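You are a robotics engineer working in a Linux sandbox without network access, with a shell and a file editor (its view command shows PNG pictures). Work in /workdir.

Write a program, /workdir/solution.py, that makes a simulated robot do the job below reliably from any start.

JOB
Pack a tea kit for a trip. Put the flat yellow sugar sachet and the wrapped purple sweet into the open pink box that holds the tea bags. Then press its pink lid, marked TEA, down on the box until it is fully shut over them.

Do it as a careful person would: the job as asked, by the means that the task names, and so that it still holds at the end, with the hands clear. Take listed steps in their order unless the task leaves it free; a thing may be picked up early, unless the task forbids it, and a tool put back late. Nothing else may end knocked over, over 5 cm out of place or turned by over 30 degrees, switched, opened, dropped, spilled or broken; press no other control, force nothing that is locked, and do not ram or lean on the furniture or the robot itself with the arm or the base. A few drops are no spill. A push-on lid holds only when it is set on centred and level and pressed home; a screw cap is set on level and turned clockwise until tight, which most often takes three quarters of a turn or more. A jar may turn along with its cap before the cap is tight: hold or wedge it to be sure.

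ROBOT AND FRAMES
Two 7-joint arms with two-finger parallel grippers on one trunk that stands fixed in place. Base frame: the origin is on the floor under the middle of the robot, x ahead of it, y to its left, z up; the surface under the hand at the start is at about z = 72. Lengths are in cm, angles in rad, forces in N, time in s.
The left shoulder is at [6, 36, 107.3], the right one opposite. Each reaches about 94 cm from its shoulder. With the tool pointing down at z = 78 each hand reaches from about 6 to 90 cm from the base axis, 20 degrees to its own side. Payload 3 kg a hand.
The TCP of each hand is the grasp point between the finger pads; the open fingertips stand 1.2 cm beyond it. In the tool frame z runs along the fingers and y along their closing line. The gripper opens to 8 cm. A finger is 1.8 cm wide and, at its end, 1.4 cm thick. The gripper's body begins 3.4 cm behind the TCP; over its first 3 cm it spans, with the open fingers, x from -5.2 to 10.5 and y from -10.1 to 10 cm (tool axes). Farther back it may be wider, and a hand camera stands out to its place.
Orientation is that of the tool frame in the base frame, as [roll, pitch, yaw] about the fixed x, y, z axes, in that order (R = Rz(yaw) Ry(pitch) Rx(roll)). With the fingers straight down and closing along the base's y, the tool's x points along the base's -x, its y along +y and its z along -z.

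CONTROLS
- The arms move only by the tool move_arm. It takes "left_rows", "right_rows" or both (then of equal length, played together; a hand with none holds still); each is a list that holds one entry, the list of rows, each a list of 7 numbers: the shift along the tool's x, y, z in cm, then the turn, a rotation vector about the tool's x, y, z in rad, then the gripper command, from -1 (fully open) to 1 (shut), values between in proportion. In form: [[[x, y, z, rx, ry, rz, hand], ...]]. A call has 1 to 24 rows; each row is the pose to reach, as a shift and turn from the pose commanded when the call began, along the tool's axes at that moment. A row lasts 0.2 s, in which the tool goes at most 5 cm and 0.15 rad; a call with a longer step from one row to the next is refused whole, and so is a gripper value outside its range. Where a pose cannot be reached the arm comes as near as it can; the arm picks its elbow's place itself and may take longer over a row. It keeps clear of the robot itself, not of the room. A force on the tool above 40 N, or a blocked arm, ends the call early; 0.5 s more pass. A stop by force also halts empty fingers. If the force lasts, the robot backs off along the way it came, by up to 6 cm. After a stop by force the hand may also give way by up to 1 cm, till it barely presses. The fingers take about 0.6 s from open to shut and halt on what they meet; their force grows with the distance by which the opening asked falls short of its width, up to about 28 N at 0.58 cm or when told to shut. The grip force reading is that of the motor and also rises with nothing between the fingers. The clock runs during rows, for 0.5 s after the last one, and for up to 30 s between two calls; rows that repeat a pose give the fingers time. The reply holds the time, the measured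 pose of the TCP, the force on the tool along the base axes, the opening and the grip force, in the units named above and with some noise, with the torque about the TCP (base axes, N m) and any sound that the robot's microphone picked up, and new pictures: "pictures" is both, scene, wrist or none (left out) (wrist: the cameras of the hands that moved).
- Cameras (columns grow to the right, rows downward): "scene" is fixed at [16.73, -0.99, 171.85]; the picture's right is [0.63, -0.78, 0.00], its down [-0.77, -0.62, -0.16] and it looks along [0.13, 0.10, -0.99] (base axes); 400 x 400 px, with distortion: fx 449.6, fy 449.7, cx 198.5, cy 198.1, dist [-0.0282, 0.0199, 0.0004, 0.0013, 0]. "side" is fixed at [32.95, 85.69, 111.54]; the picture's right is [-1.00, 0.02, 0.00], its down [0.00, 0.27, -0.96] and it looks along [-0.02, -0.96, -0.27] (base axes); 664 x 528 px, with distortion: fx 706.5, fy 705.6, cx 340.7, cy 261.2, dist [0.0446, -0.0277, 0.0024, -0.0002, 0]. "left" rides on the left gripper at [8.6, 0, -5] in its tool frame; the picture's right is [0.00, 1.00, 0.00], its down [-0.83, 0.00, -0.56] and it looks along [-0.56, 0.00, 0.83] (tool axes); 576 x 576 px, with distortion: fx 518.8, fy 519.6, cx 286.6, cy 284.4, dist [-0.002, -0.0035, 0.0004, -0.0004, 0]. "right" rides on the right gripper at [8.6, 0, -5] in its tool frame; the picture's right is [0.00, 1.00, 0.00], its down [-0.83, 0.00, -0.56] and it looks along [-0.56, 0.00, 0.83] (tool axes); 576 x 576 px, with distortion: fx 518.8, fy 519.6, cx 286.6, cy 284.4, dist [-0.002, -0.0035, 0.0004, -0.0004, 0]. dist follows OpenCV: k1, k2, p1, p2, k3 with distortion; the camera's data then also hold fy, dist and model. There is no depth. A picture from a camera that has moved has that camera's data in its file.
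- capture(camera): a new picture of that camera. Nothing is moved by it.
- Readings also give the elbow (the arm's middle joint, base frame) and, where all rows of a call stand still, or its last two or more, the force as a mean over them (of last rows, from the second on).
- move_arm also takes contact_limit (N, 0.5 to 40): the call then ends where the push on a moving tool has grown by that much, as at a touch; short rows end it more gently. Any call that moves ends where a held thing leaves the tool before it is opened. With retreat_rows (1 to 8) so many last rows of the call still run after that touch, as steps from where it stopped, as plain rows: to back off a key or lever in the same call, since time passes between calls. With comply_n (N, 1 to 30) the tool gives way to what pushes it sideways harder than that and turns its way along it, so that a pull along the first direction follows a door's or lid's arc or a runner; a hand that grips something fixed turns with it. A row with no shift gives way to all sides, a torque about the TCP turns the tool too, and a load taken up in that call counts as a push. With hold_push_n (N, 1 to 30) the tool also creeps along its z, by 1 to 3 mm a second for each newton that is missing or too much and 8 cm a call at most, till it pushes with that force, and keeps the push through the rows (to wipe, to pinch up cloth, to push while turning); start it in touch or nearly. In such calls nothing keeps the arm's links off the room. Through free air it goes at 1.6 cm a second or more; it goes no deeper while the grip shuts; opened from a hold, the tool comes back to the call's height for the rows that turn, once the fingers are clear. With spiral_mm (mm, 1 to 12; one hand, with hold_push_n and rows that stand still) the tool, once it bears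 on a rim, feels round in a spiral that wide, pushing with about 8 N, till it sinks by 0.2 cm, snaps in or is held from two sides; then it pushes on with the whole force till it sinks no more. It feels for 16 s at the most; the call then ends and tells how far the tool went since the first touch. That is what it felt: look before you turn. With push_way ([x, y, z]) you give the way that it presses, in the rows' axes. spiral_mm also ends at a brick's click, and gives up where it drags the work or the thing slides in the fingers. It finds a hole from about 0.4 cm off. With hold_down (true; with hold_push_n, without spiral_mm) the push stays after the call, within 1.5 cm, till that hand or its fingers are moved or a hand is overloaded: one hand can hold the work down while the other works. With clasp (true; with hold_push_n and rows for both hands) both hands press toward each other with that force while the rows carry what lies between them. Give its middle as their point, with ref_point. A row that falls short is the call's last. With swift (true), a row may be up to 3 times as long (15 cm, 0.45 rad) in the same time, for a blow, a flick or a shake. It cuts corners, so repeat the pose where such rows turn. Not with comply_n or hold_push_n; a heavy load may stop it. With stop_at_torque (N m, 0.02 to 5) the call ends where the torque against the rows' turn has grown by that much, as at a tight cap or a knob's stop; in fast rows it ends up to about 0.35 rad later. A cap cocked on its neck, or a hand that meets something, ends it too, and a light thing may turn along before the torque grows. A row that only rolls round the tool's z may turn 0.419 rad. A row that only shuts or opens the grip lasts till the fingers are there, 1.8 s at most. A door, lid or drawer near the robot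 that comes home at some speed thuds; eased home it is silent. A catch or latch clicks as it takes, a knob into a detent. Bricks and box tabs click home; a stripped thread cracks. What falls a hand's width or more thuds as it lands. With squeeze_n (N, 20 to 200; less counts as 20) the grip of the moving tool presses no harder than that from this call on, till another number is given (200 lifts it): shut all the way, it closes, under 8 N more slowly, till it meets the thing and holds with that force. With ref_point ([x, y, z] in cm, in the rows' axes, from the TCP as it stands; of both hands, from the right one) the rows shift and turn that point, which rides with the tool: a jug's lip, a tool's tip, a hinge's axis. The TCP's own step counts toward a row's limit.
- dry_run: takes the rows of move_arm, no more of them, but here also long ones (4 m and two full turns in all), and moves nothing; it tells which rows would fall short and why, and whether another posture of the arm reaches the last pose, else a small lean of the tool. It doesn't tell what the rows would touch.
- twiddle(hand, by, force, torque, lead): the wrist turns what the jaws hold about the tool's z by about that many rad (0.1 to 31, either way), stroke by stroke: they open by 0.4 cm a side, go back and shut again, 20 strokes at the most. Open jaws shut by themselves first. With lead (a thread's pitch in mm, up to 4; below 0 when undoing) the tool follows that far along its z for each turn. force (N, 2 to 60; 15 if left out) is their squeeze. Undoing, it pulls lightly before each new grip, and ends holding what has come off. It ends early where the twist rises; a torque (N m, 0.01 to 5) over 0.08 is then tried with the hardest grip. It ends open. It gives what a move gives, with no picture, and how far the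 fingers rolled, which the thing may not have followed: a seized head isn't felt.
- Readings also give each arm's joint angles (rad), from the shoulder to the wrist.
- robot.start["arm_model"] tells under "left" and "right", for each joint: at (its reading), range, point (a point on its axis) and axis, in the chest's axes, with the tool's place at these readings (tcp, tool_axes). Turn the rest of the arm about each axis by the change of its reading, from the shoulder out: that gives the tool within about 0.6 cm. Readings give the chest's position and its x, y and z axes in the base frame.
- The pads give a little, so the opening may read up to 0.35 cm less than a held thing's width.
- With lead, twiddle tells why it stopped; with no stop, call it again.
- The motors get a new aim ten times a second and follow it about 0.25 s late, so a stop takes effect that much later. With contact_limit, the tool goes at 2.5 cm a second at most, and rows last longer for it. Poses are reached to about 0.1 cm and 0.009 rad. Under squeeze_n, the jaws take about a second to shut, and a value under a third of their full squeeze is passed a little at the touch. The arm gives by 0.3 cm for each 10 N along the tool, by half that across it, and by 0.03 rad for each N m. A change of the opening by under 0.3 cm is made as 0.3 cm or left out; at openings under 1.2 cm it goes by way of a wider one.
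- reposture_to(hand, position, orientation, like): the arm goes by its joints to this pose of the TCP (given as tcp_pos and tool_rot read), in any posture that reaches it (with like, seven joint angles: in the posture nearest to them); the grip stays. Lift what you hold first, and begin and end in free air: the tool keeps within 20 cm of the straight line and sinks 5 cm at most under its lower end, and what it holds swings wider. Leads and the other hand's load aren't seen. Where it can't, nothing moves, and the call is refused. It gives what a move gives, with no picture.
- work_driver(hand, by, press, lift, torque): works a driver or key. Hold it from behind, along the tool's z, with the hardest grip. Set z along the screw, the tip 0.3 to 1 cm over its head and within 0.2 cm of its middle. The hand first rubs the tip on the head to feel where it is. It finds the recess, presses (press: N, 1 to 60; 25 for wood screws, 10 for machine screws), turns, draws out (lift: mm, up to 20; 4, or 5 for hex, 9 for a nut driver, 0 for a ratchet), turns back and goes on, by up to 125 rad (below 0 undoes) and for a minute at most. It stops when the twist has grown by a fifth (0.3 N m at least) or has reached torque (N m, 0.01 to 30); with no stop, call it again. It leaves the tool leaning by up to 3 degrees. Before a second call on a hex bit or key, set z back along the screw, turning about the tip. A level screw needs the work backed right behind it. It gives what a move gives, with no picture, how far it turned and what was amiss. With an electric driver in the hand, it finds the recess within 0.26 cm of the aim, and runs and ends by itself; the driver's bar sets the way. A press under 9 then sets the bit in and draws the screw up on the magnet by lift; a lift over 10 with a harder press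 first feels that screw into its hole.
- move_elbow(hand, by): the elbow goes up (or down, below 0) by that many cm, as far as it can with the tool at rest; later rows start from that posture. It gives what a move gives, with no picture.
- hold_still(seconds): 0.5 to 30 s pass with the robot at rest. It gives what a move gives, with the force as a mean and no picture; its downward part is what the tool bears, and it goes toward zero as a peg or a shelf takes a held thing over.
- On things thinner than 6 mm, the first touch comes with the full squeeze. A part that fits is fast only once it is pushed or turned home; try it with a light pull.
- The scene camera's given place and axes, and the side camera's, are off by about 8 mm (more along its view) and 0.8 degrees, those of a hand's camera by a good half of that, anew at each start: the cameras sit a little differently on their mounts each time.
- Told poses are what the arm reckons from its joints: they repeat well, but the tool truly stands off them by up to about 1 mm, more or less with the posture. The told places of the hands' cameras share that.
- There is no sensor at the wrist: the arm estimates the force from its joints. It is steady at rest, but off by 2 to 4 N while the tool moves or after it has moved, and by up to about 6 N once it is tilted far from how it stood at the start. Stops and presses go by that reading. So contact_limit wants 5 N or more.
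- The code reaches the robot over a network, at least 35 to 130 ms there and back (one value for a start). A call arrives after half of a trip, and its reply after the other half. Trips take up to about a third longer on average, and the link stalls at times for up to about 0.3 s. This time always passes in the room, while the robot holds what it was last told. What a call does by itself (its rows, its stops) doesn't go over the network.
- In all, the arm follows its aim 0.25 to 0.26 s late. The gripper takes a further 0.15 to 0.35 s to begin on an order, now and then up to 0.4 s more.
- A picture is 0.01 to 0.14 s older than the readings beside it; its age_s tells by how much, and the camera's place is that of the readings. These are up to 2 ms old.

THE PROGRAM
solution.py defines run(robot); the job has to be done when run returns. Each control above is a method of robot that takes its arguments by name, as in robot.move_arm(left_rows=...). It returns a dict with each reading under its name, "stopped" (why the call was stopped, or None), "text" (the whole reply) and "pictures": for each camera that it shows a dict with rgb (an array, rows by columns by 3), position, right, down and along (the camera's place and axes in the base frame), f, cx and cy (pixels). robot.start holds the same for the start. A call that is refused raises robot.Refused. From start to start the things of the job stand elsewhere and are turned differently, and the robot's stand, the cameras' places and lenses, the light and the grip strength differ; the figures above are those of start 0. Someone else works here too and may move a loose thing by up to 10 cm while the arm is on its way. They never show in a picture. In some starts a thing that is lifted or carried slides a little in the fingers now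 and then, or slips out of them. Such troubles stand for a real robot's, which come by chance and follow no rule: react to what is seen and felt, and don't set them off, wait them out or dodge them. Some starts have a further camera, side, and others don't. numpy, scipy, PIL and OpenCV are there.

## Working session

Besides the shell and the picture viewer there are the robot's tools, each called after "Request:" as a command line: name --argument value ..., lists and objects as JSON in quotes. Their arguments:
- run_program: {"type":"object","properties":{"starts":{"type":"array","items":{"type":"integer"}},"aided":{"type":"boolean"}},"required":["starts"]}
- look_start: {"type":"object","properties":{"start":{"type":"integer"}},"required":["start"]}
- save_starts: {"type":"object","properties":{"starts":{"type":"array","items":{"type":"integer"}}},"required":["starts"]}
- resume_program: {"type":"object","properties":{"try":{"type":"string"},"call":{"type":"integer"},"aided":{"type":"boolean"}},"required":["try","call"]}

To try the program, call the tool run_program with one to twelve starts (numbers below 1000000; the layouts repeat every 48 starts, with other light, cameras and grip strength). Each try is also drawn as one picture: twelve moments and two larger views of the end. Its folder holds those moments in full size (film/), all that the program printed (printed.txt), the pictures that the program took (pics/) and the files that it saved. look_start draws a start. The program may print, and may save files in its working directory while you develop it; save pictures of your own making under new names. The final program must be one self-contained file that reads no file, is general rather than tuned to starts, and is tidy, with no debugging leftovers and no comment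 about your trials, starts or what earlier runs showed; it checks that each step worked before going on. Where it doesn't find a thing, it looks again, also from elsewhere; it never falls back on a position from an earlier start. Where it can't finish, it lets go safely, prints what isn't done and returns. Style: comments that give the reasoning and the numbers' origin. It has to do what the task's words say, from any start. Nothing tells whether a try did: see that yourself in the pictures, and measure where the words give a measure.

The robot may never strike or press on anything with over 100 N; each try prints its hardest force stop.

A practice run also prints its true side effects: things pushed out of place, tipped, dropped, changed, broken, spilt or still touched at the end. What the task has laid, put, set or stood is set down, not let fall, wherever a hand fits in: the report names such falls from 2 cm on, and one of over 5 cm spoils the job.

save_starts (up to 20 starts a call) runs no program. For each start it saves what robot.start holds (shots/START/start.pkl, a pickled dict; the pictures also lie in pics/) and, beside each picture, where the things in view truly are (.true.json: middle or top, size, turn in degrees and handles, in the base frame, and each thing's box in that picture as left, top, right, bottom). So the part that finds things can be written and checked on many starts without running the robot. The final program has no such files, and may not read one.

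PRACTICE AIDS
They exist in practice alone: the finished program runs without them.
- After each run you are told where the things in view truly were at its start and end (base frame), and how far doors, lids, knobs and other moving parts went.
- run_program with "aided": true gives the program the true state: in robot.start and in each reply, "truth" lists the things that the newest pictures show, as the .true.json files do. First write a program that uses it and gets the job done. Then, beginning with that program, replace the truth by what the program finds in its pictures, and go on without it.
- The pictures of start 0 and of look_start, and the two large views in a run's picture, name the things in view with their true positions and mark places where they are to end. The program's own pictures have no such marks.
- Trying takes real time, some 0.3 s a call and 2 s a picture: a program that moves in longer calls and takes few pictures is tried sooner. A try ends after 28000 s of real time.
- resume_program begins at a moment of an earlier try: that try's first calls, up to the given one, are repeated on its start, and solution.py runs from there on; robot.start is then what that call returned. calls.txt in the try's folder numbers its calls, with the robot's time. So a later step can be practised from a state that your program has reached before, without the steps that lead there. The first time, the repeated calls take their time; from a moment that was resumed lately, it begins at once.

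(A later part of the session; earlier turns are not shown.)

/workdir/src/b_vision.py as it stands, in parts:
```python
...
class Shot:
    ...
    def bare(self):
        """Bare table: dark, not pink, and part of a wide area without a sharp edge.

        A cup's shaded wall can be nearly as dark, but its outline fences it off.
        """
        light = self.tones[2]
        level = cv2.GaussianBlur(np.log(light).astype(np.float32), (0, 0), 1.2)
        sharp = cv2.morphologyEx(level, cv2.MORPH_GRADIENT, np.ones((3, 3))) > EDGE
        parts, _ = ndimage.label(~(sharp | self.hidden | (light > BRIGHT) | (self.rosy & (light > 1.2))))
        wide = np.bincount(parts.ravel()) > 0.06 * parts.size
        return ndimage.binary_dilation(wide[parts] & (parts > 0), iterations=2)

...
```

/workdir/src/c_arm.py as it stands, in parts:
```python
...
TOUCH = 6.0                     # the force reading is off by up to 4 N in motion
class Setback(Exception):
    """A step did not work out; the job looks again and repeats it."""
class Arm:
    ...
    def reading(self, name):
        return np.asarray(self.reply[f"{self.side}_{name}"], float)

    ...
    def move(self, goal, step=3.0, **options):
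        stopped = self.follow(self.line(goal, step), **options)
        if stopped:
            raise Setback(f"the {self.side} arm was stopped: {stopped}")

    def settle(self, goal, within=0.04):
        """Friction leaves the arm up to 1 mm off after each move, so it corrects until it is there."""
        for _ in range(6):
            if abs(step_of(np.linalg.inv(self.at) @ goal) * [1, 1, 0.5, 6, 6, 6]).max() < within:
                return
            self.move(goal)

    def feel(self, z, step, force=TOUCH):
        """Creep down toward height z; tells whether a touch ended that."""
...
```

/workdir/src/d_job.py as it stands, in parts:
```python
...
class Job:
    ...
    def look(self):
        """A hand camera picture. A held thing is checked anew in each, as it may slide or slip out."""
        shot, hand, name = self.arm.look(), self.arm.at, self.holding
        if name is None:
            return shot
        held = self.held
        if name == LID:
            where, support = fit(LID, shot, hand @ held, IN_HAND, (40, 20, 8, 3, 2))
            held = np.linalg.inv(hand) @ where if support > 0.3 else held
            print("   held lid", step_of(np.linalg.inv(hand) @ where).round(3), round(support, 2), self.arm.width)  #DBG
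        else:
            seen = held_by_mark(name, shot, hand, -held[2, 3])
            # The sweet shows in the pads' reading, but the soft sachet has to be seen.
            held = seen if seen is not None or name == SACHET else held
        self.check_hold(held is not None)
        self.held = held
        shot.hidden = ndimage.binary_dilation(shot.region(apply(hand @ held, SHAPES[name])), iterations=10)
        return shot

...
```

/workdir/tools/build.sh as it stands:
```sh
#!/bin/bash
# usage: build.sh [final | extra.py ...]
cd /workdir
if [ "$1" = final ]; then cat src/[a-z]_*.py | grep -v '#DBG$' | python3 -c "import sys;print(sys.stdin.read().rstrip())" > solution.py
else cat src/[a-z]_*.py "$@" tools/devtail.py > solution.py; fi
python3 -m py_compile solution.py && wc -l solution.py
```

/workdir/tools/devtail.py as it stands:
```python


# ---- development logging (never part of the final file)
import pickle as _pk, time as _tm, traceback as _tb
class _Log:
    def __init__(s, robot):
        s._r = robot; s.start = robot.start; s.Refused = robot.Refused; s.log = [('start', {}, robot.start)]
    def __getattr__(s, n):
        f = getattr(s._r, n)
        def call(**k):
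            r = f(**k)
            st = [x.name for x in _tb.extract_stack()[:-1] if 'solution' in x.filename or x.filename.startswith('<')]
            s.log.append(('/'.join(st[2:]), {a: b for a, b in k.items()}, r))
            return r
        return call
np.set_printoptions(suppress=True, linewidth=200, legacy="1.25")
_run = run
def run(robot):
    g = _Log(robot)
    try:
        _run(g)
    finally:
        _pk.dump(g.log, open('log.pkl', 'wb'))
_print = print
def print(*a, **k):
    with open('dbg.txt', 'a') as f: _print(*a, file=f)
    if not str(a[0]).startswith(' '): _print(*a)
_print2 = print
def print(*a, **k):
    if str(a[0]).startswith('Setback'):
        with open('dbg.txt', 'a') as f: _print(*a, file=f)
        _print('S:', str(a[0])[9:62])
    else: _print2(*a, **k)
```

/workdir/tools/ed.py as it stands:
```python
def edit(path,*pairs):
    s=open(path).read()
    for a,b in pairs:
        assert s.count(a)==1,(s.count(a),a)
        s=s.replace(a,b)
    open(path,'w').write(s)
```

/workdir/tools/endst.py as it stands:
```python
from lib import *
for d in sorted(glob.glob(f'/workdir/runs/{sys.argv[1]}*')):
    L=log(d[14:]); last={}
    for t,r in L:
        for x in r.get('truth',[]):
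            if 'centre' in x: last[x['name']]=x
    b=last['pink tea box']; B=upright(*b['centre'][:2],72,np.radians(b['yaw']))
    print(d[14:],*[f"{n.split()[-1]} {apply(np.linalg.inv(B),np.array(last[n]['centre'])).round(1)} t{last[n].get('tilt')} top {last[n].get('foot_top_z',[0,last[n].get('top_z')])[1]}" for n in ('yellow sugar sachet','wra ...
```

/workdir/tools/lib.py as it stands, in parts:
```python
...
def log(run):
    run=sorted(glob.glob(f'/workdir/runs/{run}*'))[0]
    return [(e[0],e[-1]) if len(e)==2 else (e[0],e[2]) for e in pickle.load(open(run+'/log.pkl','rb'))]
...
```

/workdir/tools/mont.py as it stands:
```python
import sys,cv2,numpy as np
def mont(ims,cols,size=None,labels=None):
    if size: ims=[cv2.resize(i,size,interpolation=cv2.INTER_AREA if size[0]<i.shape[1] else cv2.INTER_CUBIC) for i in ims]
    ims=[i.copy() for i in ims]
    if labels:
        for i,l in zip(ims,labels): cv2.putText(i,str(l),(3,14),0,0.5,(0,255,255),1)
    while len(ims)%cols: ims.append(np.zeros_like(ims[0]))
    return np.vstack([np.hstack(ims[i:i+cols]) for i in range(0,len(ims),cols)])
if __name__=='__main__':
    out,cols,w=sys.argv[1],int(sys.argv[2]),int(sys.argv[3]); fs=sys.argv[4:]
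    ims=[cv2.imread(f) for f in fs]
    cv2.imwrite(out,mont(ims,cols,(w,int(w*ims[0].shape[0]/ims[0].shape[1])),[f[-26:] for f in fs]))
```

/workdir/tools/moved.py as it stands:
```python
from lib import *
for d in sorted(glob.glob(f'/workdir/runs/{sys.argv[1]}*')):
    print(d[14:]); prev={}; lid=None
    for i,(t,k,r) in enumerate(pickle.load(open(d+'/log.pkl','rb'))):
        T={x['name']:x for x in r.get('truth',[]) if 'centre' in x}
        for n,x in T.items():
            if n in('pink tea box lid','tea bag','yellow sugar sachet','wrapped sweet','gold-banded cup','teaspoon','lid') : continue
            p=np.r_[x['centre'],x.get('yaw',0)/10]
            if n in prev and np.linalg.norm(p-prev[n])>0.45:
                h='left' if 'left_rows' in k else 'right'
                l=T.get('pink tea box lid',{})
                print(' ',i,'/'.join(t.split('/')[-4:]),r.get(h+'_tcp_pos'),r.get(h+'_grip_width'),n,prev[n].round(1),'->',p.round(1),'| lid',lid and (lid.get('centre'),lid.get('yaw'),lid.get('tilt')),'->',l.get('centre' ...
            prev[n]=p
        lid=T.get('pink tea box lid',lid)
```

```bash
cd /workdir; python3 - <<'EOF'
import sys; sys.path.insert(0,'tools')
from ed import edit
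edit('src/b_vision.py',
("np.ones((3, 3))) > EDGE","np.ones((3, 3))) > 0.12      # twice the grain"),
("(light > BRIGHT)","(light > 2.0)"),
("parts.ravel()) > 0.06 * parts.size","parts.ravel()) > 0.06 * parts.size                     # more than a cup's inside"))
edit('src/c_arm.py',
('''                return
            self.move(goal)
''','''                return
            if np.linalg.norm(self.reading("ft_force")) > TOUCH + 2.0:
                raise Setback(f"the {self.side} hand bears on something")
            self.move(goal)
'''))
edit('src/d_job.py',
("shot.hidden = ndimage.binary_dilation(","shot.hidden |= ndimage.binary_dilation("))
EOF
cd tools; python3 - <<'EOF'
from lib import *
f=[]
for d in sorted(glob.glob('/workdir/runs/02*')):
    L=pickle.load(open(d+'/log.pkl','rb'))
    for i,(t,k,r) in enumerate(L):
        if i==0 or 'time' not in r: continue
        h='left' if 'left_rows' in k else 'right'
        if ('settle' in t or 'travel' in t or 'look' in t) : f.append((round(np.linalg.norm(r[h+'_ft_force']),1),d[14:],i,t.split('/')[-3]))
print(len(f),sorted(f)[-30:])
EOF
```

```text
2741 [(np.float64(3.7), '021_start18', 68, 'pick'), (np.float64(3.7), '021_start18', 157, 'look'), (np.float64(3.7), '021_start18', 165, 'views_round'), (np.float64(3.8), '020_start6', 108, 'pick'), (np.float64(3.8), '021_start18', 15, 'look'), (np.float64(3.8), '021_start18', 26, 'views_round'), (np.float64(3.8), '021_start18', 27, 'look'), (np.float64(3.8), '021_start18', 140, 'find'), (np.float64(3.9), '020_start4', 127, 'look'), (np.float64(3.9), '020_start7', 103, 'find'), (np.float64(3.9), '020_start7', 104, 'look'), (np.float64(3.9), '020_start9', 28, 'pick'), (np.float64(3.9), '020_start9', 102, 'views_round'), (np.float64(3.9), '021_start17', 75, 'look'), (np.float64(4.0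), '020_start6', 104, 'views_round'), (np.float64(4.0), '020_start9', 103, 'look'), (np.float64(4.0), '021_start18', 176, 'look'), (np.float64(4.1), '021_start18', 113, 'views_round'), (np.float64(4.1), '021_start18', 141, 'look'), (np.float64(4.1), '021_start22', 142, 'park'), (np.float64(4.3), '021_start18', 14, 'calibrate'), (np.float64(4.9), '020_start6', 86, 'look'), (np.float64(4.9), '020_start6', 121, 'look'), (np.float64(4.9), '021_start18', 148, 'travel'), (np.float64(11.4), '021_start18', 73, 'settle'), (np.float64(14.2), '021_start18', 74, 'settle'), (np.float64(16.8), '021_start18', 75, 'settle'), (np.float64(20.2), '021_start18', 76, 'settle'), (np.float64(24.0), '021_start18', 77, 'settle'), (np.float64(27.9), '021_start18', 78, 'settle')]
```

```bash
cd /workdir; tools/build.sh /dev/null; rm -rf runs/00[3-9]* runs/01[0-6]*/log.pkl; df -h . | tail -1
```

```text
1219 solution.py
/dev/vda        252G  6.0G   76G   8% /
```

Request:
run_program --starts '[17,18,27,28,29,30,31,49,56,63,68,72]' --aided true

```text
start 17: the program ran to its end; ended at 337 s after 191 calls; force stops 0; side effects: none; picture: runs/022_start17/film.png
truly, at the start (base frame, cm): yellow sugar sachet middle [40.0, -10.0, 72.3]; pink tea box top [28.9, -0.9, 72.3], turned -128.0 degrees; wrapped sweet middle [29.8, 12.6, 72.5], turned -76.0 degrees; pink tea box middle [28.9, -0.9, 74.3], turned -128.0 degrees; pink sugar box lid middle [61.5, -5.0, 76.5], turned 28.0 degrees; gold-banded cup middle [54.2, 27.8, 75.5], turned 165.0 degrees; pink sugar box middle [61.5, -5.0, 74.3], turned 28.0 degrees; small paper scrap middle [70.4, 42.7, 72.1], its own corners [[69.9, 43.8, 72.1], [69.9, 41.6, 72.1], [70.9, 41.6, 72.1], [70.9, 43.8, 72.0]], 100% lying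 open; pink tea box lid middle [39.0, 29.0, 72.5], turned -90.0 degrees; water bottle middle [70.0, -31.0, 82.6], turned -90.0 degrees; sponge middle [57.0, -28.0, 73.6]; gold-banded cup middle [56.6, 17.6, 75.5], turned 175.0 degrees; kettle base contact middle [81.5, -8.0, 74.6], slid to -0.0 (shut 0.0, open 0.4); tea bag middle [28.9, -0.9, 74.4]; black napkin holder middle [72.5, 11.5, 75.7], turned -140.0 degrees; black kettle base middle [81.5, -8.0, 73.2], turned -90.0 degrees
truly, at the end (base frame, cm): yellow sugar sachet middle [29.1, -1.0, 75.2]; pink tea box top [28.9, -0.8, 72.3], turned -128.0 degrees; wrapped sweet middle [26.7, -2.0, 75.0], turned -88.0 degrees; pink tea box middle [28.9, -0.8, 74.3], turned -128.0 degrees; teaspoon middle [60.0, -46.0, 72.7], turned 3.0 degrees; teaspoon middle [59.0, -41.0, 72.7], turned -1.0 degrees; lid middle [70.0, -31.0, 93.0], turned -90.0 degrees; gold-banded cup middle [54.2, 27.8, 75.5], turned 165.0 degrees
truly, parts that move: kettle base contact slides from 0 (shut) to 4 (open) mm: -0 at the start, -0 to -0 on the way, -0 at the end
S: the sachet is not in the fingers.
Done: the sachet and the sweet are in the tea box and its lid is shut.

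start 18: the program ran to its end; ended at 361 s after 180 calls; force stops 0; side effects: none; picture: runs/022_start18/film.png
truly, at the start (base frame, cm): yellow sugar sachet middle [40.0, -5.0, 72.3]; pink tea box top [32.9, 13.6, 72.3], turned -169.0 degrees; wrapped sweet middle [50.9, 14.7, 72.5], turned 138.0 degrees; pink tea box middle [32.9, 13.6, 74.3], turned -169.0 degrees; pink tea box lid middle [39.0, 34.0, 72.5], turned -90.0 degrees; pink sugar box lid middle [61.5, 0.0, 76.5], turned 28.0 degrees; gold-banded cup middle [54.2, 32.9, 75.5], turned 165.0 degrees; pink sugar box middle [61.5, 0.0, 74.3], turned 28.0 degrees; tea bag middle [32.9, 13.6, 74.4]; gold-banded cup middle [56.6, 22.6, 75.5], turned 175.0 degrees; sponge middle [57.0, -23.0, 73.6]; water bottle middle [70.0, -26.0, 82.6], turned -90.0 degrees; small paper scrap middle [70.4, 47.7, 72.1], its own corners [[69.9, 48.8, 72.1], [69.9, 46.6, 72.1], [70.9, 46.6, 72.1], [70.9, 48.8, 72.0]], 100% lying open; black napkin holder middle [72.5, 16.5, 75.7], turned -140.0 degrees
truly, at the end (base frame, cm): yellow sugar sachet middle [32.9, 13.6, 75.1]; pink tea box top [33.0, 13.5, 72.3], turned -169.0 degrees; wrapped sweet middle [31.1, 14.3, 75.4], turned 63.0 degrees; pink tea box middle [33.0, 13.5, 74.3], turned -169.0 degrees; gold-banded cup middle [54.2, 32.9, 75.5], turned 165.0 degrees; teaspoon middle [60.0, -41.0, 72.7], turned 3.0 degrees; teaspoon middle [59.0, -36.0, 72.7], turned -1.0 degrees; small paper scrap middle [70.4, 47.7, 72.1], its own corners [[69.9, 48.8, 72.1], [69.9, 46.6, 72.1], [70.9, 46.6, 72.1], [70.9, 48.8, 72.0]], 100% lying open
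truly, parts that move: kettle base contact slides from 0 (shut) to 4 (open) mm: -0 at the start, -0 to -0 on the way, -0 at the end
S: the sweet had to be moved to a better place first.
Done: the sachet and the sweet are in the tea box and its lid is shut.

start 27: the program ran to its end; ended at 264 s after 140 calls; force stops 0; side effects: none; picture: runs/022_start27/film.png
truly, at the start (base frame, cm): yellow sugar sachet middle [45.0, -5.0, 72.3]; pink tea box top [34.9, 11.2, 72.3], turned 174.0 degrees; wrapped sweet middle [39.2, -13.4, 72.5], turned -125.0 degrees; pink tea box middle [34.9, 11.2, 74.3], turned 174.0 degrees; pink tea box lid middle [44.0, 34.0, 72.5], turned -90.0 degrees; gold-banded cup middle [59.2, 32.8, 75.5], turned 165.0 degrees; gold-banded cup middle [61.6, 22.6, 75.5], turned 175.0 degrees; tea bag middle [34.9, 11.2, 74.4]; tea bag middle [34.9, 11.2, 73.6]; tea bag middle [34.9, 11.2, 72.8]; pink sugar box lid middle [66.5, 0.0, 76.5], turned 28.0 degrees; pink sugar box middle [66.5, 0.0, 74.3], turned 28.0 degrees; sponge middle [62.0, -23.0, 73.6]; water bottle middle [75.0, -26.0, 82.6], turned -90.0 degrees; black napkin holder middle [77.5, 16.5, 75.7], turned -140.0 degrees; small paper scrap middle [75.4, 47.7, 72.1], its own corners [[74.9, 48.8, 72.1], [74.9, 46.6, 72.1], [75.9, 46.6, 72.1], [75.9, 48.8, 72.0]], 100% lying open
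truly, at the end (base frame, cm): yellow sugar sachet middle [35.0, 11.4, 75.1]; pink tea box top [35.0, 11.4, 72.3], turned 174.0 degrees; wrapped sweet middle [36.5, 10.2, 75.4], turned -126.0 degrees; pink tea box middle [35.0, 11.4, 74.3], turned 174.0 degrees; gold-banded cup middle [59.2, 32.8, 75.5], turned 165.0 degrees; teaspoon middle [65.0, -41.0, 72.7], turned 3.0 degrees
truly, parts that move: kettle base contact slides from 0 (shut) to 4 (open) mm: -0 at the start, -0 to -0 on the way, -0 at the end
Done: the sachet and the sweet are in the tea box and its lid is shut.

start 28: the program ran to its end; ended at 321 s after 178 calls; force stops 0; side effects: none; picture: runs/022_start28/film.png
truly, at the start (base frame, cm): yellow sugar sachet middle [45.0, -10.0, 72.3]; pink tea box top [32.2, 21.4, 72.3], turned -10.0 degrees; wrapped sweet middle [46.7, 12.7, 72.5], turned -38.0 degrees; pink tea box middle [32.2, 21.4, 74.3], turned -10.0 degrees; pink tea box lid middle [44.0, 29.0, 72.5], turned -90.0 degrees; pink sugar box lid middle [66.5, -5.0, 76.5], turned 28.0 degrees; gold-banded cup middle [59.2, 27.9, 75.5], turned 165.0 degrees; gold-banded cup middle [61.6, 17.6, 75.5], turned 175.0 degrees; pink sugar box middle [66.5, -5.0, 74.3], turned 28.0 degrees; tea bag middle [32.2, 21.4, 74.4]; black napkin holder middle [77.5, 11.5, 75.7], turned -140.0 degrees; small paper scrap middle [75.4, 42.7, 72.1], its own corners [[74.9, 43.8, 72.1], [74.9, 41.6, 72.1], [75.9, 41.6, 72.1], [75.9, 43.8, 72.0]], 100% lying open; sponge middle [62.0, -28.0, 73.6]
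truly, at the end (base frame, cm): yellow sugar sachet middle [32.1, 21.3, 75.1]; pink tea box top [32.1, 21.4, 72.3], turned -8.0 degrees; wrapped sweet middle [33.7, 20.1, 75.3], turned -135.0 degrees; pink tea box middle [32.1, 21.4, 74.3], turned -8.0 degrees; teaspoon middle [65.0, -46.0, 72.7], turned 3.0 degrees; teaspoon middle [64.0, -41.0, 72.7], turned -1.0 degrees
truly, parts that move: kettle base contact slides from 0 (shut) to 4 (open) mm: -0 at the start, -0 to -0 on the way, -0 at the end
S: the lid did not slide over the rim.
Done: the sachet and the sweet are in the tea box and its lid is shut.

start 29: the program ran to its end; ended at 249 s after 139 calls; force stops 0; side effects: none; picture: runs/022_start29/film.png
truly, at the start (base frame, cm): yellow sugar sachet middle [45.0, -10.0, 72.3]; pink tea box top [51.0, 6.0, 72.3], turned -68.0 degrees; wrapped sweet middle [44.8, -18.2, 72.5], turned 167.0 degrees; pink tea box middle [51.0, 6.0, 74.3], turned -68.0 degrees; sponge middle [62.0, -28.0, 73.6]; pink sugar box lid middle [66.5, -5.0, 76.5], turned 28.0 degrees; water bottle middle [75.0, -31.0, 82.6], turned -90.0 degrees; pink tea box lid middle [44.0, 29.0, 72.5], turned -90.0 degrees; gold-banded cup middle [59.2, 27.8, 75.5], turned 165.0 degrees; pink sugar box middle [66.5, -5.0, 74.3], turned 28.0 degrees; gold-banded cup middle [61.6, 17.6, 75.5], turned 175.0 degrees; tea bag middle [51.0, 6.0, 74.4]; tea bag middle [51.0, 6.0, 73.6]; tea bag middle [51.0, 6.0, 72.8]; teaspoon middle [64.0, -41.0, 72.7], turned -1.0 degrees; kettle base contact middle [86.5, -8.0, 74.6], slid to -0.0 (shut 0.0, open 0.4)
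truly, at the end (base frame, cm): yellow sugar sachet middle [50.9, 5.9, 75.1]; pink tea box top [50.9, 6.0, 72.3], turned -68.0 degrees; wrapped sweet middle [50.5, 4.0, 75.4], turned 172.0 degrees; pink tea box middle [50.9, 6.0, 74.3], turned -68.0 degrees; teaspoon middle [65.0, -46.0, 72.7], turned 3.0 degrees; teaspoon middle [64.0, -41.0, 72.7], turned -1.0 degrees
truly, parts that move: kettle base contact slides from 0 (shut) to 4 (open) mm: -0 at the start, -0 to -0 on the way, -0 at the end
Done: the sachet and the sweet are in the tea box and its lid is shut.

start 30: the program ran to its end; ended at 291 s after 154 calls; force stops 0; side effects: none; picture: runs/022_start30/film.png
truly, at the start (base frame, cm): yellow sugar sachet middle [35.0, -15.0, 72.3]; pink tea box top [38.5, 5.5, 72.3], turned -70.0 degrees; wrapped sweet middle [27.3, -12.3, 72.5], turned -94.0 degrees; pink tea box middle [38.5, 5.5, 74.3], turned -70.0 degrees; lid middle [65.0, -36.0, 93.0], turned -90.0 degrees; water bottle middle [65.0, -36.0, 82.6], turned -90.0 degrees; gold-banded cup middle [49.2, 22.8, 75.5], turned 165.0 degrees; pink sugar box lid middle [56.5, -10.0, 76.5], turned 28.0 degrees; pink tea box lid middle [34.0, 24.0, 72.5], turned -90.0 degrees; gold-banded cup middle [51.6, 12.6, 75.5], turned 175.0 degrees; sponge middle [52.0, -33.0, 73.6]; pink sugar box middle [56.5, -10.0, 74.3], turned 28.0 degrees; tea bag middle [38.5, 5.5, 74.4]; kettle base contact middle [76.5, -13.0, 74.6], slid to -0.0 (shut 0.0, open 0.4); black kettle base middle [76.5, -13.0, 73.2], turned -90.0 degrees; black kettle base plug middle [82.3, -43.0, 80.5], turned -90.0 degrees
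truly, at the end (base frame, cm): yellow sugar sachet middle [38.2, 5.3, 75.1]; pink tea box top [38.3, 5.3, 72.3], turned -71.0 degrees; wrapped sweet middle [37.8, 3.3, 75.3], turned -11.0 degrees; pink tea box middle [38.3, 5.3, 74.3], turned -71.0 degrees; teaspoon middle [55.0, -51.0, 72.7], turned 3.0 degrees; lid middle [65.0, -36.0, 93.0], turned -90.0 degrees; teaspoon middle [54.0, -46.0, 72.7], turned -1.0 degrees; water bottle middle [65.0, -36.0, 82.6], turned -90.0 degrees; sponge middle [52.0, -33.0, 73.6]; small paper scrap middle [65.4, 37.7, 72.1], its own corners [[64.9, 38.8, 72.1], [64.9, 36.6, 72.1], [65.9, 36.6, 72.1], [65.9, 38.8, 72.0]], 100% lying open
truly, parts that move: kettle base contact slides from 0 (shut) to 4 (open) mm: -0 at the start, -0 to -0 on the way, -0 at the end
Done: the sachet and the sweet are in the tea box and its lid is shut.

start 31: the program ran to its end; ended at 278 s after 155 calls; force stops 0; side effects: none; picture: runs/022_start31/film.png
truly, at the start (base frame, cm): yellow sugar sachet middle [35.0, -15.0, 72.3]; pink tea box top [35.5, 10.2, 72.3], turned -132.0 degrees; wrapped sweet middle [28.1, -22.5, 72.5], turned 137.0 degrees; pink tea box middle [35.5, 10.2, 74.3], turned -132.0 degrees; lid middle [65.0, -36.0, 93.0], turned -90.0 degrees; water bottle middle [65.0, -36.0, 82.6], turned -90.0 degrees; gold-banded cup middle [49.2, 22.8, 75.5], turned 165.0 degrees; gold-banded cup middle [51.6, 12.6, 75.5], turned 175.0 degrees; pink sugar box lid middle [56.5, -10.0, 76.5], turned 28.0 degrees; kettle base contact middle [76.5, -13.0, 74.6], slid to -0.0 (shut 0.0, open 0.4); sponge middle [52.0, -33.0, 73.6]; tea bag middle [35.5, 10.2, 74.4]; pink tea box lid middle [34.0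, 24.0, 72.5], turned -90.0 degrees; black kettle base plug middle [82.3, -43.0, 80.5], turned -90.0 degrees; pink sugar box middle [56.5, -10.0, 74.3], turned 28.0 degrees; black napkin holder middle [67.5, 6.5, 75.7], turned -140.0 degrees
truly, at the end (base frame, cm): yellow sugar sachet middle [35.4, 10.1, 75.0]; pink tea box top [35.5, 10.1, 72.3], turned -132.0 degrees; wrapped sweet middle [33.5, 9.6, 75.4], turned 106.0 degrees; pink tea box middle [35.5, 10.1, 74.3], turned -132.0 degrees; teaspoon middle [55.0, -51.0, 72.7], turned 3.0 degrees; lid middle [65.0, -36.0, 93.0], turned -90.0 degrees; teaspoon middle [54.0, -46.0, 72.7], turned -1.0 degrees; water bottle middle [65.0, -36.0, 82.6], turned -90.0 degrees; sponge middle [52.0, -33.0, 73.6]; small paper scrap middle [65.4, 37.7, 72.1], its own corners [[64.9, 38.8, 72.1], [64.9, 36.6, 72.1], [65.9, 36.6, 72.1], [65.9, 38.8, 72.0]], 100% lying open
truly, parts that move: kettle base contact slides from 0 (shut) to 4 (open) mm: -0 at the start, -0 to -0 on the way, -0 at the end; socket switch turns from 0 (shut) to 14 (open) degrees: 0 at the start, 0 to 0 on the way, 0 at the end
Done: the sachet and the sweet are in the tea box and its lid is shut.

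start 49: the program ran to its end; ended at 309 s after 166 calls; force stops 0; side effects: none; picture: runs/022_start49/film.png
truly, at the start (base frame, cm): yellow sugar sachet middle [35.0, -10.0, 72.3]; pink tea box top [33.6, 14.6, 72.3], turned -49.0 degrees; wrapped sweet middle [26.5, -18.7, 72.5], turned 171.0 degrees; pink tea box middle [33.6, 14.6, 74.3], turned -49.0 degrees; gold-banded cup middle [49.2, 27.9, 75.5], turned 165.0 degrees; small paper scrap middle [65.4, 42.7, 72.1], its own corners [[64.9, 43.8, 72.1], [64.9, 41.6, 72.1], [65.9, 41.6, 72.1], [65.9, 43.8, 72.0]], 100% lying open; pink sugar box lid middle [56.5, -5.0, 76.5], turned 28.0 degrees; pink sugar box middle [56.5, -5.0, 74.3], turned 28.0 degrees; lid middle [65.0, -31.0, 93.0], turned -90.0 degrees; tea bag middle [33.6, 14.6, 74.4]; pink tea box lid middle [34.0, 29.0, 72.5], turned -90.0 degrees; gold-banded cup middle [51.6, 17.6, 75.5], turned 175.0 degrees; tea bag middle [33.6, 14.6, 73.6]; tea bag middle [33.6, 14.6, 72.8]; sponge middle [52.0, -28.0, 73.6]
truly, at the end (base frame, cm): yellow sugar sachet middle [33.8, 14.6, 75.1]; pink tea box top [33.8, 14.7, 72.3], turned -49.0 degrees; wrapped sweet middle [34.0, 12.7, 75.4], turned -163.0 degrees; pink tea box middle [33.8, 14.7, 74.3], turned -49.0 degrees; teaspoon middle [55.0, -46.0, 72.7], turned 3.0 degrees; teaspoon middle [54.0, -41.0, 72.7], turned -1.0 degrees; lid middle [65.0, -31.0, 93.0], turned -90.0 degrees; small paper scrap middle [65.4, 42.7, 72.1], its own corners [[64.9, 43.8, 72.1], [64.9, 41.6, 72.1], [65.9, 41.6, 72.1], [65.9, 43.8, 72.0]], 100% lying open; gold-banded cup middle [49.2, 27.9, 75.5], turned 165.0 degrees; water bottle middle [65.0, -31.0, 82.6], turned -90.0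 degrees; sponge middle [52.0, -28.0, 73.6]; clear zip bag middle [63.1, 85.5, 72.9]
Done: the sachet and the sweet are in the tea box and its lid is shut.

start 56: the program ran to its end; ended at 360 s after 193 calls; force stops 0; side effects: none; picture: runs/022_start56/film.png
truly, at the start (base frame, cm): yellow sugar sachet middle [40.0, -20.0, 72.3]; pink tea box top [28.2, 19.8, 72.3], turned 142.0 degrees; wrapped sweet middle [53.3, -18.6, 72.5], turned 99.0 degrees; pink tea box middle [28.2, 19.8, 74.3], turned 142.0 degrees; pink sugar box lid middle [61.5, -15.0, 76.5], turned 28.0 degrees; pink sugar box middle [61.5, -15.0, 74.3], turned 28.0 degrees; lid middle [70.0, -41.0, 93.0], turned -90.0 degrees; gold-banded cup middle [56.6, 7.6, 75.5], turned 175.0 degrees; gold-banded cup middle [54.2, 17.9, 75.5], turned 165.0 degrees; black napkin holder middle [72.5, 1.5, 75.7], turned -140.0 degrees; small paper scrap middle [70.4, 32.7, 72.1], its own corners [[69.9, 33.8, 72.1], [69.9, 31.6, 72.1], [70.9, 31.6, 72.1], [70.9, 33.8, 72.0]], 100% lying open; pink tea box lid middle [39.0, 19.0, 72.5], turned -90.0 degrees; sponge middle [57.0, -38.0, 73.6]; water bottle middle [70.0, -41.0, 82.6], turned -90.0 degrees; kettle base contact middle [81.5, -18.0, 74.6], slid to -0.0 (shut 0.0, open 0.4); tea bag middle [28.2, 19.8, 74.4]
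truly, at the end (base frame, cm): yellow sugar sachet middle [28.3, 19.8, 75.1]; pink tea box top [28.3, 19.9, 72.3], turned 142.0 degrees; wrapped sweet middle [29.4, 17.7, 75.2], turned 23.0 degrees; pink tea box middle [28.3, 19.9, 74.3], turned 142.0 degrees; lid middle [70.0, -41.0, 93.0], turned -90.0 degrees; teaspoon middle [60.0, -56.0, 72.7], turned 3.0 degrees; teaspoon middle [59.0, -51.0, 72.7], turned -1.0 degrees; sponge middle [57.0, -38.0, 73.6]; water bottle middle [70.0, -41.0, 82.6], turned -90.0 degrees; clear zip bag middle [68.1, 75.5, 72.9]; paper napkin middle [67.7, 75.4, 72.5], its own corners [[63.2, 80.7, 72.4], [64.9, 69.0, 72.5], [72.2, 70.0, 72.5], [70.6, 81.7, 72.5]], 100% lying open; paper napkin middle [68.6, 74.9, 72.4], its own corners [[64.9, 80.8, 72.4], [64.9, 69.0, 72.4], [72.3, 69.0, 72.4], [72.3, 80.8, 72.4]], 100% lying open
truly, parts that move: kettle base contact slides from 0 (shut) to 4 (open) mm: -0 at the start, -0 to -0 on the way, -0 at the end
S: the sweet had to be moved to a better place first.
S: the lid had to be moved to a better place first.
Done: the sachet and the sweet are in the tea box and its lid is shut.

start 63: the program ran to its end; ended at 349 s after 183 calls; force stops 0; side effects: none; picture: runs/022_start63/film.png
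truly, at the start (base frame, cm): yellow sugar sachet middle [55.0, -15.0, 72.3]; pink tea box top [43.1, 24.6, 72.3], turned -42.0 degrees; wrapped sweet middle [47.1, -23.1, 72.5], turned -51.0 degrees; pink tea box middle [43.1, 24.6, 74.3], turned -42.0 degrees; tea bag middle [43.1, 24.6, 74.4]; tea bag middle [43.1, 24.6, 73.6]; pink tea box lid middle [54.0, 24.0, 72.5], turned -90.0 degrees; tea bag middle [43.1, 24.6, 72.8]; gold-banded cup middle [69.2, 22.9, 75.5], turned 165.0 degrees; gold-banded cup middle [71.6, 12.6, 75.5], turned 175.0 degrees
truly, at the end (base frame, cm): yellow sugar sachet middle [43.1, 24.6, 75.1]; pink tea box top [43.1, 24.7, 72.3], turned -42.0 degrees; wrapped sweet middle [44.3, 22.3, 74.9], turned 13.0 degrees; pink tea box middle [43.1, 24.7, 74.3], turned -42.0 degrees; pink tea box lid middle [43.1, 24.7, 76.5], turned -42.0 degrees; tea bag middle [43.1, 24.7, 74.4]
truly, parts that move: kettle base contact slides from 0 (shut) to 4 (open) mm: -0 at the start, -0 to -0 on the way, -0 at the end
S: the lid had to be pushed free first.
S: the lid had to be moved to a better place first.
Done: the sachet and the sweet are in the tea box and its lid is shut.

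start 68: the program ran to its end; ended at 252 s after 139 calls; force stops 0; side effects: none; picture: runs/022_start68/film.png
truly, at the start (base frame, cm): yellow sugar sachet middle [35.0, -5.0, 72.3]; pink tea box top [23.8, 21.3, 72.3], turned -69.0 degrees; wrapped sweet middle [43.6, -5.9, 72.5], turned -57.0 degrees; pink tea box middle [23.8, 21.3, 74.3], turned -69.0 degrees; pink sugar box lid middle [56.5, 0.0, 76.5], turned 28.0 degrees; pink sugar box middle [56.5, 0.0, 74.3], turned 28.0 degrees; gold-banded cup middle [51.6, 22.6, 75.5], turned 175.0 degrees; pink tea box lid middle [34.0, 34.0, 72.5], turned -90.0 degrees; black napkin holder middle [67.5, 16.5, 75.7], turned -140.0 degrees; gold-banded cup middle [49.2, 32.9, 75.5], turned 165.0 degrees; lid middle [65.0, -26.0, 93.0], turned -90.0 degrees; tea bag middle [23.8, 21.3, 74.4]; kettle base contact middle [76.5, -3.0, 74.6], slid to -0.0 (shut 0.0, open 0.4); sponge middle [52.0, -23.0, 73.6]; black kettle base middle [76.5, -3.0, 73.2], turned -90.0 degrees; water bottle middle [65.0, -26.0, 82.6], turned -90.0 degrees
truly, at the end (base frame, cm): yellow sugar sachet middle [23.7, 21.2, 75.2]; pink tea box top [23.8, 21.4, 72.3], turned -69.0 degrees; wrapped sweet middle [23.5, 19.0, 75.3], turned -17.0 degrees; pink tea box middle [23.8, 21.4, 74.3], turned -69.0 degrees; teaspoon middle [55.0, -41.0, 72.7], turned 3.0 degrees; gold-banded cup middle [49.2, 32.9, 75.5], turned 165.0 degrees; small paper scrap middle [65.4, 47.7, 72.1], its own corners [[64.9, 48.8, 72.1], [64.9, 46.6, 72.1], [65.9, 46.6, 72.1], [65.9, 48.8, 72.0]], 100% lying open; teaspoon middle [54.0, -36.0, 72.7], turned -1.0 degrees; lid middle [65.0, -26.0, 93.0], turned -90.0 degrees
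truly, parts that move: kettle base contact slides from 0 (shut) to 4 (open) mm: -0 at the start, -0 to -0 on the way, -0 at the end; socket switch turns from 0 (shut) to 14 (open) degrees: 0 at the start, 0 to 0 on the way, 0 at the end
Done: the sachet and the sweet are in the tea box and its lid is shut.

start 72: the program ran to its end; ended at 260 s after 136 calls; force stops 0; side effects: none; picture: runs/022_start72/film.png
truly, at the start (base frame, cm): yellow sugar sachet middle [40.0, -15.0, 72.3]; pink tea box top [30.7, 5.0, 72.3], turned 122.0 degrees; wrapped sweet middle [50.6, -16.7, 72.5], turned 57.0 degrees; pink tea box middle [30.7, 5.0, 74.3], turned 122.0 degrees; pink sugar box lid middle [61.5, -10.0, 76.5], turned 28.0 degrees; pink sugar box middle [61.5, -10.0, 74.3], turned 28.0 degrees; sponge middle [57.0, -33.0, 73.6]; gold-banded cup middle [54.2, 22.9, 75.5], turned 165.0 degrees; water bottle middle [70.0, -36.0, 82.6], turned -90.0 degrees; gold-banded cup middle [56.6, 12.6, 75.5], turned 175.0 degrees; black napkin holder middle [72.5, 6.5, 75.7], turned -140.0 degrees; tea bag middle [30.7, 5.0, 74.4]; pink tea box lid middle [39.0, 24.0, 72.5], turned -90.0 degrees; kettle base contact middle [81.5, -13.0, 74.6], slid to -0.0 (shut 0.0, open 0.4); small paper scrap middle [70.4, 37.7, 72.1], its own corners [[69.9, 38.8, 72.1], [69.9, 36.6, 72.1], [70.9, 36.6, 72.1], [70.9, 38.8, 72.0]], 100% lying open; black kettle base middle [81.5, -13.0, 73.2], turned -90.0 degrees
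truly, at the end (base frame, cm): yellow sugar sachet middle [30.6, 5.2, 75.2]; pink tea box top [30.5, 5.2, 72.3], turned 122.0 degrees; wrapped sweet middle [30.5, 3.1, 75.3], turned -2.0 degrees; pink tea box middle [30.5, 5.2, 74.3], turned 122.0 degrees; teaspoon middle [60.0, -51.0, 72.7], turned 3.0 degrees; teaspoon middle [59.0, -46.0, 72.7], turned -1.0 degrees; sponge middle [57.0, -33.0, 73.6]; water bottle middle [70.0, -36.0, 82.6], turned -90.0 degrees; clear zip bag middle [68.1, 80.5, 72.9]
truly, parts that move: kettle base contact slides from 0 (shut) to 4 (open) mm: -0 at the start, -0 to -0 on the way, -0 at the end
Done: the sachet and the sweet are in the tea box and its lid is shut.
```

```bash
cd /workdir/tools; python3 endst.py 022; python3 moved.py 022; cat > widths.py <<'EOF'
from lib import *
for d in sorted(glob.glob(f'/workdir/runs/{sys.argv[1]}*')):
    L=pickle.load(open(d+'/log.pkl','rb')); out=[]; on=False
    for i,(t,k,r) in enumerate(L):
        if i==0 or 'time' not in r: continue
        h='left' if 'left_rows' in k else 'right'
        if h+'_rows' not in k: continue
        g=k[h+'_rows'][0][-1][-1]; w=(1-g)*4
        if 0.85<w<1.4: out.append(f"{r[h+'_grip_width']}/{r[h+'_gripper_force']}"); on=True
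        elif on: out.append('|'); on=False
    print(d[14:],*out)
EOF
python3 widths.py 022; grep -B9 -A3 "Setback" ../runs/022_start17/dbg.txt;  grep -A100 "survey lid" ../runs/022_start28/dbg.txt
```

```text
022_start17 | sachet [0.  0.3 3.2] tNone top 75.8 | sweet [ 2.3 -1.   3. ] t14 top 75.9 | lid [ 0.  -0.   4.5] t0 top 77.0
022_start18 | sachet [ 0.1 -0.1  3.1] tNone top 75.6 | sweet [ 1.7 -1.1  3.4] t29 top 76.7 | lid [0.  0.  4.5] t0 top 77.0
022_start27 | sachet [0.  0.  3.1] tNone top 75.6 | sweet [-1.6  1.   3.4] t31 top 76.8 | lid [0.  0.  4.5] t0 top 77.0
022_start28 | sachet [ 0.  -0.1  3.1] tNone top 75.6 | sweet [ 1.8 -1.1  3.3] t31 top 76.6 | lid [0.  0.  4.5] t0 top 77.0
022_start29 | sachet [ 0.1 -0.   3.1] tNone top 75.6 | sweet [ 1.7 -1.1  3.4] t30 top 76.8 | lid [-0.  -0.   4.5] t0 top 77.0
022_start30 | sachet [-0.  -0.1  3.1] tNone top 75.6 | sweet [ 1.7 -1.1  3.3] t30 top 76.7 | lid [-0.   0.   4.5] t0 top 77.0
022_start31 | sachet [ 0.1 -0.1  3. ] tNone top 75.5 | sweet [ 1.7 -1.2  3.4] t31 top 76.7 | lid [-0.   0.   4.5] t0 top 77.0
022_start49 | sachet [ 0.1 -0.1  3.1] tNone top 75.5 | sweet [ 1.6 -1.2  3.4] t30 top 76.8 | lid [0.  0.  4.5] t0 top 77.0
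022_start56 | sachet [-0.1  0.1  3.1] tNone top 75.6 | sweet [-2.2  1.1  3.2] t28 top 76.5 | lid [0.  0.  4.5] t0 top 77.0
022_start63 | sachet [ 0.1 -0.1  3.1] tNone top 75.6 | sweet [ 2.5 -1.   2.9] t19 top 75.8 | lid [-0.   0.   4.5] t0 top 77.0
022_start68 | sachet [ 0.2 -0.2  3.2] tNone top 75.9 | sweet [ 2.1 -1.1  3.3] t27 top 76.5 | lid [0.  0.  4.5] t0 top 77.0
022_start72 | sachet [-0.1 -0.1  3.2] tNone top 75.9 | sweet [-1.8  1.1  3.3] t29 top 76.7 | lid [0.  0.  4.5] t0 top 77.0
022_start17
022_start18
022_start27
022_start28
022_start29
022_start30
022_start31
022_start49
022_start56
  3 run/insist/find/guesses None None paper napkin [67.7 75.4 72.5  0. ] -> [68.6 74.9 72.4  0. ] | lid ([39.0, 19.0, 72.5], -90.0, 0) -> None None
  61 survey/views_round/travel/follow [56.19, -17.78, 94.95] 1.99 paper napkin [68.6 74.9 72.4  0. ] -> [67.7 75.4 72.5  0. ] | lid ([39.0, 19.0, 72.5], -90.0, 0) -> None None
  64 survey/views_round/travel/follow [50.43, -19.31, 95.06] 1.99 paper napkin [67.7 75.4 72.5  0. ] -> [68.6 74.9 72.4  0. ] | lid ([39.0, 19.0, 72.5], -90.0, 0) -> None None
  66 survey/views_round/travel/follow [52.62, -15.68, 94.96] 1.99 paper napkin [68.6 74.9 72.4  0. ] -> [67.7 75.4 72.5  0. ] | lid ([39.0, 19.0, 72.5], -90.0, 0) -> [39.0, 19.0, 72.5] 0
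  86 views_round/find/travel/follow [49.72, -22.47, 95.06] 2.22 paper napkin [67.7 75.4 72.5  0. ] -> [68.6 74.9 72.4  0. ] | lid ([39.0, 19.0, 72.5], -90.0, 0) -> None None
  89 views_round/look/move/follow [51.14, -16.38, 95.01] 2.22 paper napkin [68.6 74.9 72.4  0. ] -> [67.7 75.4 72.5  0. ] | lid ([39.0, 19.0, 72.5], -90.0, 0) -> [39.0, 19.0, 72.5] 0
  90 survey/views_round/travel/follow [46.11, -18.18, 94.97] 2.22 paper napkin [67.7 75.4 72.5  0. ] -> [68.6 74.9 72.4  0. ] | lid ([39.0, 19.0, 72.5], -90.0, 0) -> None None
  93 survey/views_round/travel/follow [47.29, -14.56, 94.99] 2.22 paper napkin [68.6 74.9 72.4  0. ] -> [67.7 75.4 72.5  0. ] | lid ([39.0, 19.0, 72.5], -90.0, 0) -> [39.0, 19.0, 72.5] 0
  106 line_up/carry_to/travel/follow [29.12, 18.29, 81.63] 1.52 paper napkin [67.7 75.4 72.5  0. ] -> [68.6 74.9 72.4  0. ] | lid ([39.0, 19.0, 72.5], -90.0, 0) -> [39.0, 19.0, 72.5] 0
  127 views_round/find/travel/follow [39.95, 14.63, 94.91] 2.22 paper napkin [68.6 74.9 72.4  0. ] -> [67.7 75.4 72.5  0. ] | lid ([39.0, 19.0, 72.5], -90.0, 0) -> [39.0, 19.0, 72.5] 0
  129 survey/views_round/travel/follow [36.05, 18.88, 95.02] 2.22 paper napkin [67.7 75.4 72.5  0. ] -> [68.6 74.9 72.4  0. ] | lid ([39.0, 19.0, 72.5], -90.0, 0) -> [39.0, 19.0, 72.5] 0
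  162 views_round/look/move/follow [40.14, 15.44, 94.96] 8.0 paper napkin [68.6 74.9 72.4  0. ] -> [67.7 75.4 72.5  0. ] | lid ([38.8, 12.6, 72.5], -90.0, 0) -> [38.8, 12.6, 72.5] 0
  164 look/look/move/follow [38.85, 12.74, 82.0] 8.0 paper napkin [67.7 75.4 72.5  0. ] -> [68.6 74.9 72.4  0. ] | lid ([38.8, 12.6, 72.5], -90.0, 0) -> [38.8, 12.6, 72.5] 0
022_start63
022_start68
022_start72
022_start17 1.1/1.6 1.56/0.1 1.06/0.0 1.06/0.1 1.06/0.0 1.06/0.1 | 1.0/1.8 1.0/1.6 1.0/1.3 1.0/1.8 1.0/1.8 1.0/1.3 1.0/1.6 1.0/1.0 1.0/1.3 1.0/1.1 1.0/1.5 |
022_start18 1.15/1.5 1.12/1.5 1.12/1.2 1.12/1.1 1.12/0.7 1.12/1.1 1.12/1.8 1.12/1.3 1.12/1.3 1.12/1.4 1.12/1.1 |
022_start27 1.29/2.0 1.29/1.0 1.29/1.7 1.29/1.6 1.29/1.6 1.29/1.1 1.29/1.4 1.29/1.2 1.29/0.7 1.29/0.7 1.29/1.4 |
022_start28 1.34/1.5 1.34/1.1 1.34/1.6 1.34/1.0 1.34/1.2 1.34/1.0 1.34/0.9 1.34/0.9 1.34/1.5 1.32/1.5 1.32/1.1 1.32/1.1 1.32/0.5 |
022_start29 1.29/1.8 1.29/1.5 1.29/1.5 1.29/1.1 1.29/1.1 1.29/0.6 1.29/1.3 1.29/1.3 1.29/0.6 1.29/1.0 1.29/0.9 |
022_start30 1.28/1.8 1.26/1.3 1.26/1.7 1.26/0.9 1.26/1.6 1.26/0.5 1.26/1.2 1.26/1.1 1.26/1.2 1.26/0.7 1.26/1.2 1.26/0.8 |
022_start31 1.33/0.6 1.33/0.9 1.33/1.0 1.33/0.9 1.33/1.2 1.33/0.7 1.33/1.2 1.33/1.2 1.33/1.0 1.33/0.8 1.33/0.9 |
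022_start49 1.33/1.3 1.33/1.4 1.33/1.2 1.33/1.5 1.33/1.4 1.33/1.4 1.33/1.4 1.33/1.3 1.33/1.1 1.33/0.8 1.33/0.9 |
022_start56 1.33/1.6 1.33/1.1 1.29/1.4 1.29/1.1 1.29/1.1 1.29/0.9 1.29/0.9 1.29/1.2 1.29/1.1 1.29/0.8 1.29/0.5 |
022_start63 1.25/1.7 1.25/1.4 1.25/1.2 1.25/0.9 1.25/1.4 1.25/0.9 1.25/1.4 1.25/1.8 1.25/1.0 1.25/1.0 1.25/1.0 1.25/1.3 |
022_start68 1.1/1.5 1.1/1.1 1.1/0.9 1.1/1.5 1.1/1.2 1.1/0.8 1.1/0.7 1.1/0.3 1.1/0.8 1.1/0.8 1.1/0.4 |
022_start72 1.12/1.1 1.1/1.0 1.1/1.6 1.1/1.0 1.1/0.7 1.1/0.5 1.08/0.8 1.08/0.6 1.08/0.7 1.08/0.8 1.08/1.5 |
  mount left [8.89756, 0.27679, 5.70415, 1.88093, -1.87434, -0.58551]
  look sachet left [ 40.23 -10.32] (array([ 39.97, -10.07,  72.  ]), 35.4)
  survey sachet (array([ 39.99, -10.02,  72.  ]), 35.1) 0
  grasp [0. 0.] 0.38
  again sachet [-0.084 -0.025 -0.001]
  again sachet [-0.008  0.02  -0.003]
  grip 1.1 1.6 [ 39.9  -10.16  73.34]
   held sachet 5.45 [-0.93  0.7 ] 1.166 0.93
  carry 7.2
Setback: the sachet is not in the fingers.
  look tea box left [28.89 -0.93] (array([28.88, -0.9 , 72.  ]), 51.8)
   inside sachet [0. 0. 0. 0.] [0. 0. 0. 0.]
   inside sweet [0. 0. 0. 0.] [0. 0. 0. 0.]
  survey lid (array([43.88, 29.04, 72.  ]), 90.2) 4
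  grasp [0.   3.14] 0.39
  again lid [ 0.027 -0.065  0.002]
  again lid [ 0.021 -0.03  -0.001]
  grip 7.37 18.0 [43.94 29.13 73.34]
   held lid [ 0.062  0.024 -1.349 -0.007 -0.017 -0.003] 0.94 7.37
  carry 11.1
   held lid [ 0.038  0.065 -1.248 -0.001  0.013 -0.017] 0.38 7.37
   box [ 0.011 -0.068  0.031  0.     0.     0.002] 0.96
   held lid [ 0.034  0.073 -1.213  0.005  0.022 -0.02 ] 0.38 7.37
   box [-0.017 -0.01   0.033  0.     0.    -0.   ] 0.96
   held lid [ 0.031  0.084 -1.204  0.009  0.024 -0.025] 0.39 7.37
   box [ 0.013 -0.018  0.025  0.     0.    -0.   ] 0.97
  aim [-0.06  -0.014  0.043 -0.001 -0.004  0.002]
   held lid [-0.004  0.077 -1.295 -0.003  0.055 -0.025] 0.4 7.37
   box [-0.127  0.073  0.03  -0.     0.     0.01 ] 1.0
  seat True [32.17 21.45 76.18] 0.028 [ 0.225 -0.049  0.016]
Setback: the lid did not slide over the rim.
   held lid [-0.004  0.071 -1.287 -0.008  0.058 -0.022] 0.39 7.37
   held lid [ 0.021  0.031 -1.306 -0.011  0.049 -0.004] 0.64 7.37
  look tea box right [32.27 21.35] (array([32.18, 21.35, 72.  ]), 171.4)
  carry 14.3
   held lid [-0.001  0.065 -1.277 -0.012  0.062 -0.018] 0.38 7.37
   box [ 0.045 -0.055  0.022  0.     0.     0.001] 0.97
   held lid [-0.006  0.073 -1.3   -0.015  0.054 -0.019] 0.36 7.37
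   box [-0.001 -0.006  0.031  0.     0.    -0.   ] 1.0
   held lid [ 0.014  0.037 -1.258 -0.014  0.069 -0.006] 0.37 7.37
   box [ 0.012  0.016  0.023  0.     0.    -0.   ] 1.0
  aim [-0.111  0.052 -0.007  0.002 -0.011 -0.014]
   held lid [ 0.021  0.031 -1.266 -0.012  0.066 -0.004] 0.39 7.37
   box [ 0.002 -0.012  0.03   0.     0.     0.001] 1.0
  aim [-0.059  0.076 -0.029 -0.005  0.005  0.001]
   held lid [ 0.013  0.041 -1.266 -0.012  0.066 -0.008] 0.36 7.37
   box [-0.002  0.011  0.031  0.     0.    -0.   ] 1.0
  aim [ 0.038 -0.05   0.003 -0.002 -0.003  0.008]
   held lid [ 0.025  0.026 -1.28  -0.011  0.061 -0.003] 0.38 7.37
   box [ 0.04   0.091  0.032 -0.     0.     0.003] 1.0
  seat True [32.05 21.38 76.15] 0.004 [ 0.031 -0.066 -0.003]
  press [32.07 21.53 76.  ] True
  shut 0.98
Done: the sachet and the sweet are in the tea box and its lid is shut.
```

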